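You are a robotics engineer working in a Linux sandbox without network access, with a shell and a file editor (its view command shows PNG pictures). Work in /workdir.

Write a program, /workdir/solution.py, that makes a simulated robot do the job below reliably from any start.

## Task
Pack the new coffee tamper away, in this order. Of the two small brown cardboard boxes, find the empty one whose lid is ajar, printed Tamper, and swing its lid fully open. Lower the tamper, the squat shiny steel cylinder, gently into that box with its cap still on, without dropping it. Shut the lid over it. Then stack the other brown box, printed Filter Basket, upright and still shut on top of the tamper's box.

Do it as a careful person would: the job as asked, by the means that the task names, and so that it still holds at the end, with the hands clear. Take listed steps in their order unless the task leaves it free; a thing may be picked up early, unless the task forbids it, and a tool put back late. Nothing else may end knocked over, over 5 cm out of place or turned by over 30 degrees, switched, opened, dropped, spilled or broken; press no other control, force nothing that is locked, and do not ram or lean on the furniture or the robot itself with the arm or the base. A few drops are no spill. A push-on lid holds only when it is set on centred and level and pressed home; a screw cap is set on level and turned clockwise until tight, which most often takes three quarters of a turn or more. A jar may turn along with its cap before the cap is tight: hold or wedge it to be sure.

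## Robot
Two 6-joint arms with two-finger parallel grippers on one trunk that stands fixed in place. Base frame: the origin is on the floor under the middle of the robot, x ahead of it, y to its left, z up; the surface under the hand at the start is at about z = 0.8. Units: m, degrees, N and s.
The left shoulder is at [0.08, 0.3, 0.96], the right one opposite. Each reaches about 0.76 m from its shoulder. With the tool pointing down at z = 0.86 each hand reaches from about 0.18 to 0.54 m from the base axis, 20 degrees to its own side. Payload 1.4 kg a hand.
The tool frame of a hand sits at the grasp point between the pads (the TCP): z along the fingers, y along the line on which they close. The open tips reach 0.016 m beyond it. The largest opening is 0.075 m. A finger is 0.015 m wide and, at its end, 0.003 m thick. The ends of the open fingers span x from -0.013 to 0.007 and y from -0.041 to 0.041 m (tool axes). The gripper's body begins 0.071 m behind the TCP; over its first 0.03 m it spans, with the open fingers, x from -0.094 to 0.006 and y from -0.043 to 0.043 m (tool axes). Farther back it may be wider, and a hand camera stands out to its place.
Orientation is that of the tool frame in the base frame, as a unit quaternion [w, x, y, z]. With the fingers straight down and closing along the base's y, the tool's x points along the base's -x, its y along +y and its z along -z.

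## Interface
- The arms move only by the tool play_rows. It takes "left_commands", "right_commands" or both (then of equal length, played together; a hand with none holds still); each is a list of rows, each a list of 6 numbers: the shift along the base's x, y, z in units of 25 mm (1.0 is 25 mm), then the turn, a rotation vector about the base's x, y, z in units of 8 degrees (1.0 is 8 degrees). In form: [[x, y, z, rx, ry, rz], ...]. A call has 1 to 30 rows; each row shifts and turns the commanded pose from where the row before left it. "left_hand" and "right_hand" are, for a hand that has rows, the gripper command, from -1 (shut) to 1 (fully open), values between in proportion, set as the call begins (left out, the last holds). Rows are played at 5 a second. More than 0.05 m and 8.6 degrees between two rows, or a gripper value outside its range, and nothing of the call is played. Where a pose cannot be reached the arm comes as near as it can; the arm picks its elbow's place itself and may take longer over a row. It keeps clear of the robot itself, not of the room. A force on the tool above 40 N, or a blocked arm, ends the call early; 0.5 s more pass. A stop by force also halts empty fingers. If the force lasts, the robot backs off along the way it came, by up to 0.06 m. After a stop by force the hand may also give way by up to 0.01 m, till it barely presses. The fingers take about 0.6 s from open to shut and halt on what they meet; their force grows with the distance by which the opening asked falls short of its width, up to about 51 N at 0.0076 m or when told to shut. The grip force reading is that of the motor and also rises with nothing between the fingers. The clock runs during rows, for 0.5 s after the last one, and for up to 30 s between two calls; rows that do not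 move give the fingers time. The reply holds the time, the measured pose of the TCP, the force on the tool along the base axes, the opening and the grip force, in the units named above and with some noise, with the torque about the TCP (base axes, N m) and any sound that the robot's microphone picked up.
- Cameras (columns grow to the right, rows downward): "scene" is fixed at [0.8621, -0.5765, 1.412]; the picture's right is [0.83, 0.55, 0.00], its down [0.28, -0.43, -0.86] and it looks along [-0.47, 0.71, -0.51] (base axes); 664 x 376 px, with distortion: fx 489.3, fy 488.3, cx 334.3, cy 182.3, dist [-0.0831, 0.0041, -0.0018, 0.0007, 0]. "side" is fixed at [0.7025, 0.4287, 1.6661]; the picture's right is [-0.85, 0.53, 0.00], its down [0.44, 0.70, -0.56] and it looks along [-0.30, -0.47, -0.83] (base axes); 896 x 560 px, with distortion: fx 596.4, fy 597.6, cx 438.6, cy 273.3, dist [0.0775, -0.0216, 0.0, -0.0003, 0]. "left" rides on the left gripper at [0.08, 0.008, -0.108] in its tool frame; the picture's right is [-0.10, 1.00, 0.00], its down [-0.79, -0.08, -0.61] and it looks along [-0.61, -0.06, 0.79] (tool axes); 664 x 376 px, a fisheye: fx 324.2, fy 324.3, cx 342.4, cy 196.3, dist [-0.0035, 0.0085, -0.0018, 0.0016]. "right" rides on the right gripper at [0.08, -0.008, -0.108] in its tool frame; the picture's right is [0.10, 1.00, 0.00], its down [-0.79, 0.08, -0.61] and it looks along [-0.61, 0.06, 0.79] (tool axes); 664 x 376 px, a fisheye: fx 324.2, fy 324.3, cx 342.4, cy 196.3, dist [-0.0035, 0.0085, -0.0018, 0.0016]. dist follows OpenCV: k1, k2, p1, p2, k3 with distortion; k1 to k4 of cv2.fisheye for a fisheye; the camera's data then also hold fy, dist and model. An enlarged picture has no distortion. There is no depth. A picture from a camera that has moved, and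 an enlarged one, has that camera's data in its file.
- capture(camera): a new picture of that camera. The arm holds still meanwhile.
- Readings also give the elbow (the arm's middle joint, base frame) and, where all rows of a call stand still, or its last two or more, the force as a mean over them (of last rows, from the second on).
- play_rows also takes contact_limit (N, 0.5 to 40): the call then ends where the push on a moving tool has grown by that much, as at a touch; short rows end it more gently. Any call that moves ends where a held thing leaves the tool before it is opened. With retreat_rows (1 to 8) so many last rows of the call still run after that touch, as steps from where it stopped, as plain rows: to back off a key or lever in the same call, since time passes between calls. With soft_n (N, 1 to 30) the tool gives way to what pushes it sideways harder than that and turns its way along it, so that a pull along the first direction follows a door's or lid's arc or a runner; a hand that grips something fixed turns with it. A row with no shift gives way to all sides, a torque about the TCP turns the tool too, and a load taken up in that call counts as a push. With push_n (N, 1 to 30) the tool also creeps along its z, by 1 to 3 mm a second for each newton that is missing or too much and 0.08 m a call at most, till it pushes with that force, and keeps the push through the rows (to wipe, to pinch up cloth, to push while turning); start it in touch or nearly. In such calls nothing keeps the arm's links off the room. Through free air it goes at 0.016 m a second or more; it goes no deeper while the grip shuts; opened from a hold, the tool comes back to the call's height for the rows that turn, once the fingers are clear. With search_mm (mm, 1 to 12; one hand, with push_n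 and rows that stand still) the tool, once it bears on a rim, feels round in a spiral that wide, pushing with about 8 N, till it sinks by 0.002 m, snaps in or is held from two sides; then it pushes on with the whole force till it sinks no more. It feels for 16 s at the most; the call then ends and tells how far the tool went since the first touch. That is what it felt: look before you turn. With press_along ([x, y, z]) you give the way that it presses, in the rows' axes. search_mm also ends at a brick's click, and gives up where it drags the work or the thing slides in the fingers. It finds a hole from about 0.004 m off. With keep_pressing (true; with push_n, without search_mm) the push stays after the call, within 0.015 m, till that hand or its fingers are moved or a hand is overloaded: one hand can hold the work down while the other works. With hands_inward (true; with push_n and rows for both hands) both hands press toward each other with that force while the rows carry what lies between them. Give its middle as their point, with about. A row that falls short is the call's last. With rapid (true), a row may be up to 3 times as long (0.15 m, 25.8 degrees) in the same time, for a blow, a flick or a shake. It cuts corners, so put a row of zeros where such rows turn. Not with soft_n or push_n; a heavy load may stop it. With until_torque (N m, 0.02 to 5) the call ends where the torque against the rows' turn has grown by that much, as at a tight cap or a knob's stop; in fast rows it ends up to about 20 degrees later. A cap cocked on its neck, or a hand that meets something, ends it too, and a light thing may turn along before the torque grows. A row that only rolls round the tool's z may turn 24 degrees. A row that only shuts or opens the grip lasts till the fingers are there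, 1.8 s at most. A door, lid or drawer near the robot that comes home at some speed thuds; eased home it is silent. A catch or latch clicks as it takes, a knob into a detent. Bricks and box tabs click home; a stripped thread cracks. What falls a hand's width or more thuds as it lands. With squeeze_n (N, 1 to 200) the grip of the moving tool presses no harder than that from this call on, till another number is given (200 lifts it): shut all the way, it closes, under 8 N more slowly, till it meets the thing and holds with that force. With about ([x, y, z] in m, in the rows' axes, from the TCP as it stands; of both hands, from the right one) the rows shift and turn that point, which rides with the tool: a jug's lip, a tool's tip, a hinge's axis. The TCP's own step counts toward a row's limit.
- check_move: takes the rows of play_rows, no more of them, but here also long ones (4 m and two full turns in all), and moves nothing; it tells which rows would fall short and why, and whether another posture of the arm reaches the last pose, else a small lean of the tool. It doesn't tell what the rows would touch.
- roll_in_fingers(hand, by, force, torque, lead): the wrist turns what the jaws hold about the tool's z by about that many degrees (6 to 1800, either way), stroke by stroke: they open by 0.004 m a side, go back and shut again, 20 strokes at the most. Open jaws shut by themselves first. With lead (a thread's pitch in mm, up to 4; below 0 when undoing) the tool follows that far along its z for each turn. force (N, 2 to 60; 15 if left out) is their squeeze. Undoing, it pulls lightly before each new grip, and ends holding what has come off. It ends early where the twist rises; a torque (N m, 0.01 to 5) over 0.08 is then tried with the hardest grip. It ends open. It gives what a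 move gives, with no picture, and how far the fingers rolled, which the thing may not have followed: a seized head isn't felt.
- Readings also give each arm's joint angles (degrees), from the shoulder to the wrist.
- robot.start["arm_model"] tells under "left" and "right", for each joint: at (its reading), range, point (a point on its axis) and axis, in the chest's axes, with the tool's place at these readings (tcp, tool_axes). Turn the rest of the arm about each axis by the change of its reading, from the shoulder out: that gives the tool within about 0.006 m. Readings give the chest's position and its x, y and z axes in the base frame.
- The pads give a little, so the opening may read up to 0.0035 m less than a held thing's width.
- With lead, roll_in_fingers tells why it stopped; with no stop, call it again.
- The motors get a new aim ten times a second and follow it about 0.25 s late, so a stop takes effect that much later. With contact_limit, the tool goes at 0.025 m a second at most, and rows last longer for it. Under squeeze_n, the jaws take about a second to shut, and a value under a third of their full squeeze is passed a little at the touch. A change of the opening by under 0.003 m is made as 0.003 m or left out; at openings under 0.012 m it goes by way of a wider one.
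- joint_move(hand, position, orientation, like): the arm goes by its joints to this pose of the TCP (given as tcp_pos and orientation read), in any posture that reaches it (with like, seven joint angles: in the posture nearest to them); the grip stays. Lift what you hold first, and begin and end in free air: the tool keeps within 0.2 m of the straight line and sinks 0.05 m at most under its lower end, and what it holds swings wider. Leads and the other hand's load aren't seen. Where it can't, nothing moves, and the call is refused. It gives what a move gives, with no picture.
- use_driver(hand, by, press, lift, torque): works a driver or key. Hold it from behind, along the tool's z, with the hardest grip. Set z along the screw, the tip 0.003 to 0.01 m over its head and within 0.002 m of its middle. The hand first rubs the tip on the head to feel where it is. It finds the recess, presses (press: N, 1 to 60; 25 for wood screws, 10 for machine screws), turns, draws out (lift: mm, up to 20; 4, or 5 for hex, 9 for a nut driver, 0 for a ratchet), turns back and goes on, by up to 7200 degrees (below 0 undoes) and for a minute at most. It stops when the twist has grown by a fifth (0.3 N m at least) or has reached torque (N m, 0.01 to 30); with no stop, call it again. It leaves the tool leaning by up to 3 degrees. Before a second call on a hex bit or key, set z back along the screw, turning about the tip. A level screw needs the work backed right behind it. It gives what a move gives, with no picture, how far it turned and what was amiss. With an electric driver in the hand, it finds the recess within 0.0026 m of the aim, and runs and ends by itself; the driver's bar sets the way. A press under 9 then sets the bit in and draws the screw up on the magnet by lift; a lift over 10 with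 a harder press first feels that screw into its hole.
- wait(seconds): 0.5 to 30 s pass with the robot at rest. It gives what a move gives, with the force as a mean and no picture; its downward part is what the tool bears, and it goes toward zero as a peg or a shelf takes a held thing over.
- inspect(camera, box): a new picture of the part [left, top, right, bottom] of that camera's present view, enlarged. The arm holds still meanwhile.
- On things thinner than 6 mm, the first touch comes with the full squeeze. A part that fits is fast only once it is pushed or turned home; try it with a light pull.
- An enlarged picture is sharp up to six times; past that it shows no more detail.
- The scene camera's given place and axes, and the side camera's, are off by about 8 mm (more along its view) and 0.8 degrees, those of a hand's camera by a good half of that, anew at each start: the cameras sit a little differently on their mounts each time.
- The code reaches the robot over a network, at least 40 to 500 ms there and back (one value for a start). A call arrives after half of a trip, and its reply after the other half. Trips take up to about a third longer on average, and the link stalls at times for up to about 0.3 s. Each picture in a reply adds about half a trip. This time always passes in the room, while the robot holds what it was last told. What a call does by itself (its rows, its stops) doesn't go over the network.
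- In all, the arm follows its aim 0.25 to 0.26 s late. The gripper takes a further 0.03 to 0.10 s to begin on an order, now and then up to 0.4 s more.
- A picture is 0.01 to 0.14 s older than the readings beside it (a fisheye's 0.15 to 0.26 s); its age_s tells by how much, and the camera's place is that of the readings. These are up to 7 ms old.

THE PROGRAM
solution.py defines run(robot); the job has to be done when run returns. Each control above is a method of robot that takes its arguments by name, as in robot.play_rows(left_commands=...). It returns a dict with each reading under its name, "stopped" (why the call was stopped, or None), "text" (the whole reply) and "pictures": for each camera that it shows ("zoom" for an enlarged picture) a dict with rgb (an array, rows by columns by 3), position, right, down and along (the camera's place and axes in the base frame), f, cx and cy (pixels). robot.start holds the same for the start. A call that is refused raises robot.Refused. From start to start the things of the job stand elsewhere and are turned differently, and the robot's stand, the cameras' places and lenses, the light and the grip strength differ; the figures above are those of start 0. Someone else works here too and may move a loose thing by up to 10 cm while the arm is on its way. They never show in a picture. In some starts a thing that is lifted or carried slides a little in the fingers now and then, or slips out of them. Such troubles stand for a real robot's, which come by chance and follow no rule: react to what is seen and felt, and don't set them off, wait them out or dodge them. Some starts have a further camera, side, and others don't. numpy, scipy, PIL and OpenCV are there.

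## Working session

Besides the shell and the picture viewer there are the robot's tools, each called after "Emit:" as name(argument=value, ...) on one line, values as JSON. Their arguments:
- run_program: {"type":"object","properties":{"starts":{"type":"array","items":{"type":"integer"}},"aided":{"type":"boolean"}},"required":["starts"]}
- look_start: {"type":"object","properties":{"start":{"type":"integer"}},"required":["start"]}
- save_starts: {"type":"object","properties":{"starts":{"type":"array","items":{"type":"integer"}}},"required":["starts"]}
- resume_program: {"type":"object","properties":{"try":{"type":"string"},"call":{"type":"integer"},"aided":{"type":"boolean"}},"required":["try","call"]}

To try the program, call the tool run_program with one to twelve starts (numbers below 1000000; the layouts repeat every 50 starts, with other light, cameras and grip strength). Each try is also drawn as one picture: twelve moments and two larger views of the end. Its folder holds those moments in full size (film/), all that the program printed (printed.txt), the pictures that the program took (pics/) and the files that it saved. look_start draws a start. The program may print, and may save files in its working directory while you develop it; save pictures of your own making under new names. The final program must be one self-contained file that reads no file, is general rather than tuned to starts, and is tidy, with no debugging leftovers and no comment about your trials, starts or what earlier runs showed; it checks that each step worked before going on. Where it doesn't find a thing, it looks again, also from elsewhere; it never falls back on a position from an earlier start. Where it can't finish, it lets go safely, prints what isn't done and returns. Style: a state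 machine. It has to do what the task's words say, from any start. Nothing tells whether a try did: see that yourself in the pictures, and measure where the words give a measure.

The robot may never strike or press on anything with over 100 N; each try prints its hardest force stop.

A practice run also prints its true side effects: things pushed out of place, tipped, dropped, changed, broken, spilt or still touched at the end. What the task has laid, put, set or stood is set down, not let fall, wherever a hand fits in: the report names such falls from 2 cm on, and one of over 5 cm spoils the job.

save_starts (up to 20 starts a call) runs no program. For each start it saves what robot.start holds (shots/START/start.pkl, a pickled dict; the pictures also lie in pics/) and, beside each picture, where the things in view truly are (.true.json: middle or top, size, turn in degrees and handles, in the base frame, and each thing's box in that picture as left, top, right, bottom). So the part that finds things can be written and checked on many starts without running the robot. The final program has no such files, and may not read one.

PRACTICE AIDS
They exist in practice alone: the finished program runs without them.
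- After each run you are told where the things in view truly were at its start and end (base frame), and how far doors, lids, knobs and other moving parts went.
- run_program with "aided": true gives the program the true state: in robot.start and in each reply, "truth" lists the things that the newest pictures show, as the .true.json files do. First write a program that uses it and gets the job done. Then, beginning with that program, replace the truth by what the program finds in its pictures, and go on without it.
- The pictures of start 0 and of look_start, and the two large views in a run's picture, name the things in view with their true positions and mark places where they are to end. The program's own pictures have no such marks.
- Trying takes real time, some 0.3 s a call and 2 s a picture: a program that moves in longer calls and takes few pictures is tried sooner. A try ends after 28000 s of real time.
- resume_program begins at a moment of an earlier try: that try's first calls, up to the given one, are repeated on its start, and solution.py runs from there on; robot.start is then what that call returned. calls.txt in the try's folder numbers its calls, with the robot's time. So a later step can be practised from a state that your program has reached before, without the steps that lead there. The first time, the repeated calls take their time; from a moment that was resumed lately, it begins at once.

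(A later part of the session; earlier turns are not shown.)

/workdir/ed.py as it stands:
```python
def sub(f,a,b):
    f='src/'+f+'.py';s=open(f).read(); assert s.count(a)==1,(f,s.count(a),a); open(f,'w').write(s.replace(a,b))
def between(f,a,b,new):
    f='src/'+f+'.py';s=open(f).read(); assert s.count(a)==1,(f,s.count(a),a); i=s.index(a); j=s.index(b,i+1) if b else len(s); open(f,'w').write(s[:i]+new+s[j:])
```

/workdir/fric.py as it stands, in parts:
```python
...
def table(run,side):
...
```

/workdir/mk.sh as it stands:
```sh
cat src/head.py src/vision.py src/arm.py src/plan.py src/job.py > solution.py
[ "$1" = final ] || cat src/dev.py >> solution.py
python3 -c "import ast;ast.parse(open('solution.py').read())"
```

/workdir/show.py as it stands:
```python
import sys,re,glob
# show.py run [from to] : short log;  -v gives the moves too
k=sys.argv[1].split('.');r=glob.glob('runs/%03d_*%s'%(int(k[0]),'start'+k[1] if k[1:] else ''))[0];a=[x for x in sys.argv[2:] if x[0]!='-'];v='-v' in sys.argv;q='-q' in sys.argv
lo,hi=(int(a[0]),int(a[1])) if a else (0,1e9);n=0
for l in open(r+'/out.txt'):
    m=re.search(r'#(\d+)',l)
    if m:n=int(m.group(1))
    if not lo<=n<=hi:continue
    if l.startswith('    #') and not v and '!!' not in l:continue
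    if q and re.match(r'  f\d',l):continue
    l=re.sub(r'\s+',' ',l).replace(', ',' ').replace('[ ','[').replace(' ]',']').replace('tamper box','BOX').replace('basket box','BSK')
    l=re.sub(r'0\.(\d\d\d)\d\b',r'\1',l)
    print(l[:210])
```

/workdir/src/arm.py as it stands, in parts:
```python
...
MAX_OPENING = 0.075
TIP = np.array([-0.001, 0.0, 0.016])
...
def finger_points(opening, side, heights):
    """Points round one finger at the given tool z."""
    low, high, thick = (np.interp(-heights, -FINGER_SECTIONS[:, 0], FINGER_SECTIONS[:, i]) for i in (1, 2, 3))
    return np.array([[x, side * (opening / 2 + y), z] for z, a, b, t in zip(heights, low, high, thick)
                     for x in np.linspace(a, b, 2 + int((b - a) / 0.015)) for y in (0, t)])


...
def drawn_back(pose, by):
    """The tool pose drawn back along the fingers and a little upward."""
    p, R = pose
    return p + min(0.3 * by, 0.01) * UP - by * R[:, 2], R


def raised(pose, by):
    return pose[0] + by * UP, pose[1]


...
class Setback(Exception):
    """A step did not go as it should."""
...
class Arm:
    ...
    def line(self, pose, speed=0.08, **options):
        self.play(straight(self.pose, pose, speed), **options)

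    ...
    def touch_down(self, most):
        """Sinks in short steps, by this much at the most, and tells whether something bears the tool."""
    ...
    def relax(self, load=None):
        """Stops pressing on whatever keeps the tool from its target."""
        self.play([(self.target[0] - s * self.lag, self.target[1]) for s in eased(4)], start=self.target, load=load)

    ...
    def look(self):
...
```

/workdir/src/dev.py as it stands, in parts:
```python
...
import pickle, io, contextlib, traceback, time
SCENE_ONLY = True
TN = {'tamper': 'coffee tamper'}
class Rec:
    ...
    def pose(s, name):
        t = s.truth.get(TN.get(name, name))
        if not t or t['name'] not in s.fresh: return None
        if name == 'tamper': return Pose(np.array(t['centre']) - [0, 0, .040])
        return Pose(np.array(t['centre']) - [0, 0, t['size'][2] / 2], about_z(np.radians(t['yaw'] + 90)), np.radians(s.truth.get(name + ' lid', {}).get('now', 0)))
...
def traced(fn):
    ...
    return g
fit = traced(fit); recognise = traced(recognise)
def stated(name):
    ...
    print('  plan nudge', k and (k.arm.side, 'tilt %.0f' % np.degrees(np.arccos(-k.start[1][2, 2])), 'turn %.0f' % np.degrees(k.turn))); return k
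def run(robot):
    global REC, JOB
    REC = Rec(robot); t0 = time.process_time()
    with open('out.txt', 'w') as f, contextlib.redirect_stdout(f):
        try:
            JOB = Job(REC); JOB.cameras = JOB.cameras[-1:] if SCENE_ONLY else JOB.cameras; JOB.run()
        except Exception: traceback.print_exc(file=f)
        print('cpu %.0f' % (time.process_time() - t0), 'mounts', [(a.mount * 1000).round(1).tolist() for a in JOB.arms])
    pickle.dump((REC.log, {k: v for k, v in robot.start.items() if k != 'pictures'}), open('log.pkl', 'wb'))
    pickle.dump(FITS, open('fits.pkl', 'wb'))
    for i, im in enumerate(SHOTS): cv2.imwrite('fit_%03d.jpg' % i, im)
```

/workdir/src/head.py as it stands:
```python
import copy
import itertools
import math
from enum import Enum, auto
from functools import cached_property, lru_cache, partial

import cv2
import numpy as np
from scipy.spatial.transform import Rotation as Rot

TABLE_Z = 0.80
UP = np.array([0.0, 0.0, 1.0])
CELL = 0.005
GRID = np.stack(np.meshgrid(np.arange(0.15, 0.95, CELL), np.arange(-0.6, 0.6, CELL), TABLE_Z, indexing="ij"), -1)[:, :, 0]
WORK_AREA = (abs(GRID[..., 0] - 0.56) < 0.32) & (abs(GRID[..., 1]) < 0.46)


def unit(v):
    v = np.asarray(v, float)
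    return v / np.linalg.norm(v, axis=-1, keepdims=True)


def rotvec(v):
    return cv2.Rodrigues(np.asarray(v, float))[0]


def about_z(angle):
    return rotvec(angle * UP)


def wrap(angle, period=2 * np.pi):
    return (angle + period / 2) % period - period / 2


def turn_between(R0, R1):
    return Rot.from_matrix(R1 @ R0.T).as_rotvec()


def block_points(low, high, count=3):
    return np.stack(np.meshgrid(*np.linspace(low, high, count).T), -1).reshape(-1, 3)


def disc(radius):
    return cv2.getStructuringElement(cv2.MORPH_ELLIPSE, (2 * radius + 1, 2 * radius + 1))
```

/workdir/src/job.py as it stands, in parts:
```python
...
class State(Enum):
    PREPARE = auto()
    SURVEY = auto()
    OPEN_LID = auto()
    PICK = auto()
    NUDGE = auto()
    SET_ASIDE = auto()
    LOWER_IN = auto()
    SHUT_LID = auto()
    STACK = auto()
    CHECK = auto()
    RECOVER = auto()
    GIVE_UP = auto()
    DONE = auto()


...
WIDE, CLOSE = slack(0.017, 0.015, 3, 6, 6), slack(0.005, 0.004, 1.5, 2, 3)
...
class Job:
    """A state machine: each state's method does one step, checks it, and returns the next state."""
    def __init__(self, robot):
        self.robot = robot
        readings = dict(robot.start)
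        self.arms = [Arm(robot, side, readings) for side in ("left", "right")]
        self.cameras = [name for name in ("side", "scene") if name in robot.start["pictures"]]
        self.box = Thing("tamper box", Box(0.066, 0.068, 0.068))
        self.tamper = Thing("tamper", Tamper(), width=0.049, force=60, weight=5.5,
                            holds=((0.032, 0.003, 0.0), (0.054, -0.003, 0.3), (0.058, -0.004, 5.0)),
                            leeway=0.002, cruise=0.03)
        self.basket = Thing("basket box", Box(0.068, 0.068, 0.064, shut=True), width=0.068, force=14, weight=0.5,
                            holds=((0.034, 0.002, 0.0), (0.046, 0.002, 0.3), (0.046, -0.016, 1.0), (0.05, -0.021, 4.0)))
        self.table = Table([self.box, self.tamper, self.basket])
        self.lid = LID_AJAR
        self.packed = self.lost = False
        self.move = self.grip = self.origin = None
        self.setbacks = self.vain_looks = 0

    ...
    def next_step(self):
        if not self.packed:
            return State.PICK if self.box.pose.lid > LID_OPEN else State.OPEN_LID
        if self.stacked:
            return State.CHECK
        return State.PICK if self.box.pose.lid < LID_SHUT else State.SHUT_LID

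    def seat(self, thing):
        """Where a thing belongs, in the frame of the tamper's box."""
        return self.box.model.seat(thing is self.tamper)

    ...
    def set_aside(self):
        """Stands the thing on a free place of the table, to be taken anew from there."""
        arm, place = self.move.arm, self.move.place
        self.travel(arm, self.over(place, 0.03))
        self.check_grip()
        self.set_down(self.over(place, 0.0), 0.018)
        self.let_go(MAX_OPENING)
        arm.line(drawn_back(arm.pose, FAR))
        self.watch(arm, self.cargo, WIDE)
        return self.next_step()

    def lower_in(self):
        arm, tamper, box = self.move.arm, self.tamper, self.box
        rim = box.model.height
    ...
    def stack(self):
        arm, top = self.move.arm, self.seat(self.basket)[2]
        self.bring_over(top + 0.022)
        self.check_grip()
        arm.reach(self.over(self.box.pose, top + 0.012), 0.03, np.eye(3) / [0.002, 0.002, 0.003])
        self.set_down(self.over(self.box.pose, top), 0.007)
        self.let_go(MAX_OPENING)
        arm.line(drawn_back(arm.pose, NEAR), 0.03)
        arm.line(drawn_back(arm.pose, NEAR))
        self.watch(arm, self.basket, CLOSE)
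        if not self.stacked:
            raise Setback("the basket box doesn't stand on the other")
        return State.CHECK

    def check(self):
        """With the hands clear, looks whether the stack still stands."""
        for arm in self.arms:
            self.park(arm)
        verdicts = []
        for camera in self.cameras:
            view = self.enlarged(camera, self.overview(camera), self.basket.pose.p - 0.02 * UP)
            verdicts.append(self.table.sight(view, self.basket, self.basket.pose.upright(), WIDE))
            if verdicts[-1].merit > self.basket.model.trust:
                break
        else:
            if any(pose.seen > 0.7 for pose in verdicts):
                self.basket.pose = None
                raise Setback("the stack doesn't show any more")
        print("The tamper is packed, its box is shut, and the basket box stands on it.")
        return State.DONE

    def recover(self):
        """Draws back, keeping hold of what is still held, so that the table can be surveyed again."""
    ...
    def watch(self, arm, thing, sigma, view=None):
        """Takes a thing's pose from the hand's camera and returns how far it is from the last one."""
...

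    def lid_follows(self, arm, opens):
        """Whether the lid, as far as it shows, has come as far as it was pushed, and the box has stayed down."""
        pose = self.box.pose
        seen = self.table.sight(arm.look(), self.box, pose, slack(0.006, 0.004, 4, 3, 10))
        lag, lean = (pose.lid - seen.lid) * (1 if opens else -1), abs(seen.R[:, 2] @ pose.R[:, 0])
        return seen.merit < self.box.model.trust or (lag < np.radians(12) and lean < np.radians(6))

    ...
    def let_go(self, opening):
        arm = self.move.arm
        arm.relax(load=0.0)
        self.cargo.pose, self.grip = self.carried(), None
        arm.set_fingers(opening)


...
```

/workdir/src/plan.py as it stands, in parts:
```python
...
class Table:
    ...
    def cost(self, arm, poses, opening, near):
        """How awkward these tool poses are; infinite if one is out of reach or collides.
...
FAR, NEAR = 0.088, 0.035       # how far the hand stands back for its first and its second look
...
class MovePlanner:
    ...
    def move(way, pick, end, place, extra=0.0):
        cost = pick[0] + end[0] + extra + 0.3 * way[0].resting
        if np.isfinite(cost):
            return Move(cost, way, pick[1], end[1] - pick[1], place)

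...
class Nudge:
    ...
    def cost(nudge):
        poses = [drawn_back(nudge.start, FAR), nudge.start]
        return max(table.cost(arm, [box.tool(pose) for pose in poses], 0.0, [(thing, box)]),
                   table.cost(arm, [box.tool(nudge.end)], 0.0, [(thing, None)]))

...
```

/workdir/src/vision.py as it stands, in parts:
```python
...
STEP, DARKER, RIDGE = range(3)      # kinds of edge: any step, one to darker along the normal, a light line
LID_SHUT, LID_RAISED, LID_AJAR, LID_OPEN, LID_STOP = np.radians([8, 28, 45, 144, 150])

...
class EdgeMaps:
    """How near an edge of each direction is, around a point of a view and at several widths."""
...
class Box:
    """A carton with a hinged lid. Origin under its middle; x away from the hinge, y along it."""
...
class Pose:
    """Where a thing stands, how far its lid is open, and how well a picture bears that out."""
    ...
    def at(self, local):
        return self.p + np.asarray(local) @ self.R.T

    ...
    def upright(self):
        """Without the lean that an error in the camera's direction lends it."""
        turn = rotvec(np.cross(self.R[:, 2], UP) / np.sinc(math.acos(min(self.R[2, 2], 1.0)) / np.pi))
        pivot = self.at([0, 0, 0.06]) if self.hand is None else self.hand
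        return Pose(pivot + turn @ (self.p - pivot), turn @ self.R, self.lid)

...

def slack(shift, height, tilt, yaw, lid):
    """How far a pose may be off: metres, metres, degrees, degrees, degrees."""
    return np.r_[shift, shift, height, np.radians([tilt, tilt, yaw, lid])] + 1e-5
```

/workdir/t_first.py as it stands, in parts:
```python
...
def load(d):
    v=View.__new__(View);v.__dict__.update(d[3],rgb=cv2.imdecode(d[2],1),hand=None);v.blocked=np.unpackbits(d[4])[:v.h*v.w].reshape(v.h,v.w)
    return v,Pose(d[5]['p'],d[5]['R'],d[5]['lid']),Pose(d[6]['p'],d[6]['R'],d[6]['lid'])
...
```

```bash
cd /workdir && python3 - <<'E'
from ed import *
sub('vision',"LID_SHUT, LID_RAISED, LID_AJAR, LID_OPEN, LID_STOP = np.radians([8, 28, 45, 144, 150])",
"LID_FLUSH, LID_SHUT, LID_RAISED, LID_AJAR, LID_OPEN, LID_STOP = np.radians([3.5, 8, 28, 45, 144, 150])")
sub('vision','''def slack(shift,''','''def fit_lid(view, model, pose):
    """The best fit of a box that should be shut, with its lid free and its hinge on any side."""
    model, maps = Box(2 * model.a, 2 * model.b, model.height), EdgeMaps(view, pose.at(0.05 * UP), 0.12)
    priors = [Pose(pose.p, pose.R @ about_z(turn), lid) for turn in np.radians([0, 90, 180, 270]) for lid in (0, 0.2, 0.45)]
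    fits = [fit(view, model, prior, slack(0.004, 0.004, 2, 2, 6), maps, 0) for prior in priors]
    return max(fits, key=lambda seen: seen.support + 0.5 * seen.lid_support)


def slack(shift,''')
sub('job',"    STACK = auto()\n","    STACK = auto()\n    LEAVE_SHUT = auto()\n")
sub('job','''        self.let_go(MAX_OPENING)
        arm.line(drawn_back(arm.pose, FAR))
        self.watch(arm, self.cargo, WIDE)
        return self.next_step()
''','''        self.let_go(MAX_OPENING)
        if self.cargo is self.basket:
            return State.LEAVE_SHUT
        arm.line(drawn_back(arm.pose, FAR))
        self.watch(arm, self.tamper, WIDE)
        return self.next_step()
''')
between('job','''        arm.line(drawn_back(arm.pose, NEAR), 0.03)
        arm.line(drawn_back(arm.pose, NEAR))
''','''    def check(self):''','''        return State.LEAVE_SHUT

    def leave_shut(self):
        """Takes the open fingers off the basket box, on the level if there is room, lest they lift its lid in passing.
        A lid that has been lifted all the same is pressed down again."""
        arm, basket = self.move.arm, self.basket
        level = arm.pose[0] + 0.05 * unit(np.cross(UP, arm.pose[1][:, 1])), arm.pose[1]
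        here, there = (self.table.cost(arm, [pose], MAX_OPENING, [(basket, None)]) for pose in (arm.pose, level))
        arm.line(level if there < here + 2 else drawn_back(arm.pose, NEAR), 0.03)
        arm.line(drawn_back(arm.pose, 0.055))
        for presses in itertools.count():
            view = arm.look()
            seen = fit_lid(view, basket.model, basket.pose)
            self.basket_ajar = seen.merit > basket.model.trust and seen.lid > LID_FLUSH
            if not self.basket_ajar or presses == 2:
                break
            self.press_lid(arm, seen)
        self.watch(arm, basket, CLOSE, view)
        if not (self.stacked or self.move.place):
            raise Setback("the basket box doesn't stand on the other")
        return self.next_step()

''')
sub('job','''    def lid_follows(self''','''    def press_lid(self, arm, pose):
        """Presses the basket box's lid down in its middle with the shut fingers, and comes back."""
        start, model = arm.pose, self.basket.model
        tip = min(finger_points(0.0, 1, TIP[2:]) @ start[1].T, key=lambda point: point[2])
        on_lid = pose.upright().at(model.seat(False)) - tip, start[1]
        above = raised(on_lid, 0.015 + model.lid_length * math.sin(pose.lid))
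        aloft = raised(start, max(above[0][2] - start[0][2], 0))
        arm.line(aloft, opening=0.0, hold=5)
        arm.line(above, 0.05)
        arm.line(raised(on_lid, 0.008), 0.015)
        arm.touch_down(0.022)
        arm.relax()
        arm.line(above, 0.03)
        arm.line(aloft, 0.05)
        arm.line(start, opening=MAX_OPENING, hold=4)

    def lid_follows(self''')
sub('job',"self.packed = self.lost = False","self.packed = self.lost = self.basket_ajar = False")
sub('job','''        print("The tamper is packed, its box is shut, and the basket box stands on it.")
''','''        print("The tamper is packed, its box is shut, and the basket box stands on it.")
        if self.basket_ajar:
            print("Not done: the basket box's lid still looks ajar.")
''')
sub('dev',"fit = traced(fit); recognise = traced(recognise)","fit = traced(fit); recognise = traced(recognise); fit_lid = traced(fit_lid)")
sub('dev',"SCENE_ONLY = True","SCENE_ONLY = False\nRESUME = None")
sub('dev',"            JOB = Job(REC); JOB.cameras","            if RESUME: return resumed(robot)\n            JOB = Job(REC); JOB.cameras")
sub('dev',"def run(robot):",'''def resumed(robot):
    global JOB
    log, st = pickle.load(open('/workdir/runs/032_start156/log.pkl', 'rb')); F = pickle.load(open('/workdir/runs/032_start156/fits.pkl', 'rb'))
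    REC.start = dict(st, **log[179][2], pictures={'side': 0, 'scene': 0})
    JOB = j = Job(REC); j.packed = True; j.lid = 0.0; a = j.arms[0]; a.mount = np.array([2.2, -5.1, 1.2, 3.2, 7.3, 8.8]) / 1000
    j.box.pose = Pose(F[65]['p'], F[65]['R']); j.basket.pose = Pose(F[66]['p'] - [0, 0, .018], F[66]['R'])
    for k in range(2):
        seen = fit_lid(a.look(), j.basket.model, j.basket.pose)
        if seen.lid > LID_FLUSH: j.press_lid(a, seen)
def run(robot):''')
E
cat ed.py; grep -n "def leave_shut" -B12 -A28 src/job.py | tail -50; sed -i 's/^RESUME = None/RESUME = True/' src/dev.py; sh mk.sh
```

```text
def sub(f,a,b):
    f='src/'+f+'.py';s=open(f).read(); assert s.count(a)==1,(f,s.count(a),a); open(f,'w').write(s.replace(a,b))
def between(f,a,b,new):
    f='src/'+f+'.py';s=open(f).read(); assert s.count(a)==1,(f,s.count(a),a); i=s.index(a); j=s.index(b,i+1) if b else len(s); open(f,'w').write(s[:i]+new+s[j:])
214-            raise Setback("the tamper doesn't show in its box")
215-        return self.next_step()
216-
217-    def stack(self):
218-        arm, top = self.move.arm, self.seat(self.basket)[2]
219-        self.bring_over(top + 0.022)
220-        self.check_grip()
221-        arm.reach(self.over(self.box.pose, top + 0.012), 0.03, np.eye(3) / [0.002, 0.002, 0.003])
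222-        self.set_down(self.over(self.box.pose, top), 0.007)
223-        self.let_go(MAX_OPENING)
224-        return State.LEAVE_SHUT
225-
226:    def leave_shut(self):
227-        """Takes the open fingers off the basket box, on the level if there is room, lest they lift its lid in passing.
228-        A lid that has been lifted all the same is pressed down again."""
229-        arm, basket = self.move.arm, self.basket
230-        level = arm.pose[0] + 0.05 * unit(np.cross(UP, arm.pose[1][:, 1])), arm.pose[1]
231-        here, there = (self.table.cost(arm, [pose], MAX_OPENING, [(basket, None)]) for pose in (arm.pose, level))
232-        arm.line(level if there < here + 2 else drawn_back(arm.pose, NEAR), 0.03)
233-        arm.line(drawn_back(arm.pose, 0.055))
234-        for presses in itertools.count():
235-            view = arm.look()
236-            seen = fit_lid(view, basket.model, basket.pose)
237-            self.basket_ajar = seen.merit > basket.model.trust and seen.lid > LID_FLUSH
238-            if not self.basket_ajar or presses == 2:
239-                break
240-            self.press_lid(arm, seen)
241-        self.watch(arm, basket, CLOSE, view)
242-        if not (self.stacked or self.move.place):
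243-            raise Setback("the basket box doesn't stand on the other")
244-        return self.next_step()
245-
246-    def check(self):
247-        """With the hands clear, looks whether the stack still stands."""
248-        for arm in self.arms:
249-            self.park(arm)
250-        verdicts = []
251-        for camera in self.cameras:
252-            view = self.enlarged(camera, self.overview(camera), self.basket.pose.p - 0.02 * UP)
253-            verdicts.append(self.table.sight(view, self.basket, self.basket.pose.upright(), WIDE))
254-            if verdicts[-1].merit > self.basket.model.trust:
```

Emit:
resume_program(try="032_start156", call=180, aided=true)

```text
start 156: the program ran to its end; ended at 324 s after 14 calls; force stops 0; side effects: none; picture: runs/033_start156/film.png
truly, at the start (base frame, m): tamper box lid middle [0.317, -0.12, 0.894], turned to 44.3 degrees (shut 0.0, open 150.0); coffee tamper middle [0.651, 0.058, 0.845], turned -70.0 degrees; tamper box middle [0.317, -0.115, 0.834], turned 2.0 degrees; basket box middle [0.646, 0.243, 0.832], turned -81.0 degrees; tamping mat middle [0.56, -0.33, 0.803], turned -86.0 degrees; espresso cup middle [0.525, 0.51, 0.828], turned 180.0 degrees; basket box lid middle [0.65, 0.244, 0.864], turned to -0.0 degrees (shut 0.0, open 150.0); kitchen scale middle [0.58, -0.56, 0.809], turned -90.0 degrees; milk pitcher middle [0.651, 0.485, 0.847], turned 60.0 degrees; espresso cup middle [0.54, 0.6, 0.828], turned 110.0 degrees; kitchen scale tare button middle [0.494, -0.615, 0.819], slid to -0.0 (shut 0.0, open 0.002); bubble wrap middle [0.644, 0.081, 0.803], its own corners [[0.595, 0.178, 0.809], [0.597, -0.017, 0.809], [0.703, -0.02, 0.803], [0.695, 0.179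, 0.803]], 100% lying open; teaspoon middle [0.715, -0.36, 0.807], turned -10.0 degrees; tamper cap middle [0.651, 0.058, 0.818], turned -70.0 degrees; sugar bowl middle [0.74, -0.445, 0.82], turned -90.0 degrees; latte cup middle [0.756, 0.071, 0.839], turned -90.0 degrees
truly, at the end (base frame, m): tamper box lid middle [0.318, -0.114, 0.868], turned to -0.0 degrees (shut 0.0, open 150.0); coffee tamper middle [0.319, -0.119, 0.842], turned -92.0 degrees; tamper box middle [0.318, -0.118, 0.834], turned 1.0 degrees; basket box middle [0.315, -0.12, 0.901], turned 177.0 degrees; basket box lid middle [0.315, -0.124, 0.934], turned to -0.0 degrees (shut 0.0, open 150.0); tamper cap middle [0.319, -0.119, 0.815], turned -92.0 degrees; kitchen scale tare button middle [0.494, -0.615, 0.819], slid to -0.0 (shut 0.0, open 0.002); tamping mat middle [0.56, -0.33, 0.803], turned -86.0 degrees; bubble wrap middle [0.643, 0.081, 0.803], its own corners [[0.594, 0.178, 0.809], [0.596, -0.017, 0.809], [0.702, -0.02, 0.803], [0.693, 0.179, 0.803]], 100% lying open; kitchen scale middle [0.58, -0.56, 0.809], turned -90.0 degrees
truly, parts that move: tamper box lid turns from 0 (shut) to 150 (open) degrees: 44.3 at the start, -0 to 150 on the way, -0 at the end; basket box lid turns from 0 (shut) to 150 (open) degrees: -0 at the start, -0 to 7.7 on the way, -0 at the end; kitchen scale tare button slides from 0 (shut) to 2 (open) mm: -0 at the start, -0 to -0 on the way, -0 at the end
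```

```bash
cd /workdir && sed -i 's/^RESUME = True/RESUME = None/' src/dev.py && sh mk.sh && python3 show.py 33.156 -v | cut -c1-170 | tail -18; python3 show.py 32.152 31 56 -v | cut -c1-190
```

```text
 f0 #1 fit BSK [315.3 -115.8 866.9] yaw -91.3 tilt [2. -0.5] lid 7.3 m0.82 s0.82 l0.86 v0.88 ERR [4.3 3.2 -1.9] y1.7 l-0.4 
 #2 t301 l n6 [0.322 -061 982] lag [0.5 -0.2 -1.1] F [1.0 -0.3 -1.1] op 0.0 45.0 | B[318 -118 834]/0 L-0.0 [315 -120 901]/0 
 #3 t303 l n8 [317 -106 977] lag [-0.2 -2.2 -5.8] F [-2.5 3.3 0.4] op 0.0 45.8 | B[318 -118 834]/0 L-0.0 [315 -120 901]/0 
 #4 t306 l n11 [318 -109 956] lag [-1.6 1.1 -0.2] F [0.3 0.4 1.4] op 0.0 45.2 | B[318 -118 834]/0 L-0.0 [315 -120 901]/0 
 #5 t308 l n7 [318 -109 954] lag [-1. 1.2 -1.1] F [0.3 0.7 2.5] op 0.0 45.8 | B[318 -118 834]/0 L-0.0 [315 -120 901]/0 
 #6 t310 l n7 [318 -0.11 951] lag [-1.4 1.7 -1.] F [2.1 -0.1 1.2] op 0.0 45.4 | B[318 -118 834]/0 L-0.0 [315 -120 901]/0 
 #7 t312 l n7 [318 -109 950] lag [-1.2 1.6 -2.1] F [0.6 0.8 1.4] op 0.0 45.6 | B[318 -118 834]/0 L-0.0 [315 -120 901]/0 
 #8 t314 l n7 [318 -110 948] lag [-1.3 2. -2.7] F [0.6 -0.1 2.5] op 0.0 45.3 | B[318 -118 834]/0 L-0.0 [315 -120 901]/0 !! ['heard: thud'] 
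 #9 t316 l n7 [319 -111 948] lag [-2. 3.2 -5.1] F [0.9 0.7 2.6] op 0.0 45.4 | B[318 -118 834]/0 L-0.0 [315 -120 901]/0 
 #10 t318 l n7 [320 -112 949] lag [-1. 1.1 -1.4] F [-2.7 4.2 -2.4] op 0.0 45.2 | B[318 -118 834]/0 L-0.0 [315 -120 901]/0 
 #11 t320 l n7 [318 -107 969] lag [-1.1 -0.8 2.2] F [0.2 -0.5 -1.7] op 0.0 45.4 | B[318 -118 834]/0 L-0.0 [315 -120 901]/0 
 #12 t322 l n8 [323 -063 984] lag [-0.9 1.7 -2.7] F [1.5 -3.8 0.8] op 0.0 46.4 | B[318 -118 834]/0 L-0.0 [315 -120 901]/0 
 #13 t324 l n5 [321 -061 982] lag [1.4 -0.2 -0.4] F [2.1 -3.1 -0.2] op 074 0.0 | B[318 -118 834]/0 L-0.0 [315 -120 901]/0 
 f1 #14 fit BSK [315.4 -115.5 866.9] yaw -91.2 tilt [2. -0.3] lid -0.7 m0.82 s0.82 l0.85 v0.92 ERR [4.3 4. -2.] y1.8 l-0.7 
 f14 #31 fit BOX [585.9 24.8 802.4] yaw 16.8 tilt [2.3 0.7] lid 152.7 m0.64 s0.64 l0.85 v0.70 ERR [0.8 4.5 7.2] y0.8 l2.7 
== PICK #31 
 plan ('left' 67 (0.054 -0.003 0.3) -32 'cost 10.1' [0.51 0.16 0.8] 'turn' 15) 
 #32 t57 l n14 [666 0.094 0.917] lag [-2.5 1. -3.2] F [0.3 -0.1 2.5] op 074 0.1 | B[591 22 834]/0 L150.0 [751 58 845]/180 
 f15 #33 fit tamper [755.8 56.5 806.1] yaw -0.1 tilt [0.6 -0.] lid 0.0 m0.59 s0.59 l0.50 v0.84 ERR [6. -1.6 2.1] y-0.0 l0.0 
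 plan ('left' 69 (0.054 -0.003 0.3) -19 'cost 14.7' [0.51 0.16 0.8] 'turn' 2) 
 #34 t60 l n9 [669 087 908] lag [1. -0.3 1.9] F [0.0 0.2 1.7] op 074 0.1 | B[591 22 834]/0 L150.0 [751 58 845]/180 
 f16 #35 fit tamper [753.6 53.9 806.8] yaw -0.1 tilt [1.2 -0.6] lid 0.0 m0.73 s0.73 l0.50 v0.84 ERR [4.7 -5.1 3.9] y-0.0 l0.0 
 #36 t64 l n15 [745 0.056 890] lag [0.7 0.1 1.4] F [-7.9 3.5 0.6] op 074 0.1 | B[591 22 834]/0 L150.0 [751 58 845]/180 
 f17 #37 fit tamper [751.9 53. 808.] yaw -0.1 tilt [1.4 -0.5] lid 0.0 m0.71 s0.71 l0.50 v0.79 ERR [2.9 -5.8 3.2] y-0.0 l0.0 
 #38 t66 l n6 [744 055 876] lag [0.1 -0.1 -2.9] F [1.4 0.0 2.5] op 074 0.0 | B[591 22 834]/0 L150.0 [751 58 845]/180 
 #39 t67 l n3 [0.744 055 870] lag [0.1 0.1 3.1] F [-6.5 2.6 1.4] op 074 0.0 | B[591 22 834]/0 L150.0 [751 58 845]/180 
 #40 t69 l n3 [746 054 870] lag [-1.1 0.6 1.7] F [0.8 -0.9 0.6] op 074 0.0 | B[591 22 834]/0 L150.0 [751 58 845]/180 
 #41 t70 l n3 [747 053 877] lag [-0.9 1.1 -4.9] F [-0.4 1.0 -1.3] op 074 0.0 | B[591 22 834]/0 L150.0 [751 58 845]/180 
 #42 t71 l n3 [744 055 871] lag [0.4 -0.7 2.5] F [7.6 -3.0 -0.8] op 074 0.1 | B[591 22 834]/0 L150.0 [751 58 845]/180 
 f18 #43 fit tamper [751. 54.8 809.] yaw -0.0 tilt [1.9 -0.8] lid 0.0 m0.71 s0.71 l0.50 v1.00 ERR [2.1 -4. 4.2] y-0.0 l0.0 
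 #44 t72 l n3 [744 056 0.871] lag [1. -0.3 2.5] F [7.2 -2.4 -1.6] op 074 0.0 | B[591 22 834]/0 L150.0 [751 58 845]/180 
 #45 t74 l n3 [744 056 872] lag [0.1 0.1 1.5] F [8.2 -2.8 -1.7] op 074 0.0 | B[591 22 834]/0 L150.0 [751 58 845]/180 
 #46 t75 l n3 [744 056 872] lag [0.2 -0.2 1.4] F [1.6 -1.4 -1.6] op 074 0.1 | B[591 22 834]/0 L150.0 [751 58 845]/180 
 #47 t76 l n3 [745 056 875] lag [-0.4 -0.1 -2.1] F [7.3 -3.0 -0.9] op 074 0.0 | B[591 22 834]/0 L150.0 [751 58 845]/180 
 #48 t77 l n3 [743 057 876] lag [0.9 -0.6 -2.1] F [-1.5 -0.2 -1.2] op 074 0.0 | B[591 22 834]/0 L150.0 [751 58 845]/180 
 #49 t78 l n3 [741 057 875] lag [0.7 -0.2 -0.] F [4.6 -2.0 -0.8] op 074 0.1 | B[591 22 834]/0 L150.0 [751 58 845]/180 
 f19 #50 fit tamper [751.5 55.1 808.7] yaw -0.0 tilt [2.1 -0.8] lid 0.0 m0.71 s0.71 l0.50 v1.00 ERR [2.9 -3.8 4.1] y-0.0 l0.0 
 #51 t80 l n3 [741 058 875] lag [0. -0.3 -0.4] F [8.9 -2.8 -1.8] op 074 0.0 | B[591 22 834]/0 L150.0 [751 58 845]/180 
 #52 t81 l n3 [741 057 0.876] lag [0.1 0.6 -0.2] F [-1.6 0.0 -1.2] op 074 0.1 | B[591 22 834]/0 L150.0 [751 58 845]/180 
 #53 t82 l n3 [741 057 876] lag [0. 0.4 -0.1] F [-1.0 0.9 -0.3] op 074 0.0 | B[591 22 834]/0 L150.0 [751 58 845]/180 
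 #54 t84 l n7 [741 058 878] lag [0.7 -1.1 -2.5] F [8.9 -3.2 -1.3] op 074 0.1 | B[591 22 834]/0 L150.0 [751 58 845]/180 
PICK: something is in the way of the left hand 
== RECOVER #54 
 #55 t86 l n7 [739 061 880] lag [1.6 -2.3 -2.2] F [5.6 -2.9 -0.2] op 074 0.1 | B[591 22 834]/0 L150.0 [751 58 845]/180 
 #56 t88 l n4 [739 061 880] lag [1.6 -2.3 -2.3] F [6.5 -2.8 -0.4] op 074 0.0 | B[591 22 834]/0 L150.0 [751 58 845]/180 
```

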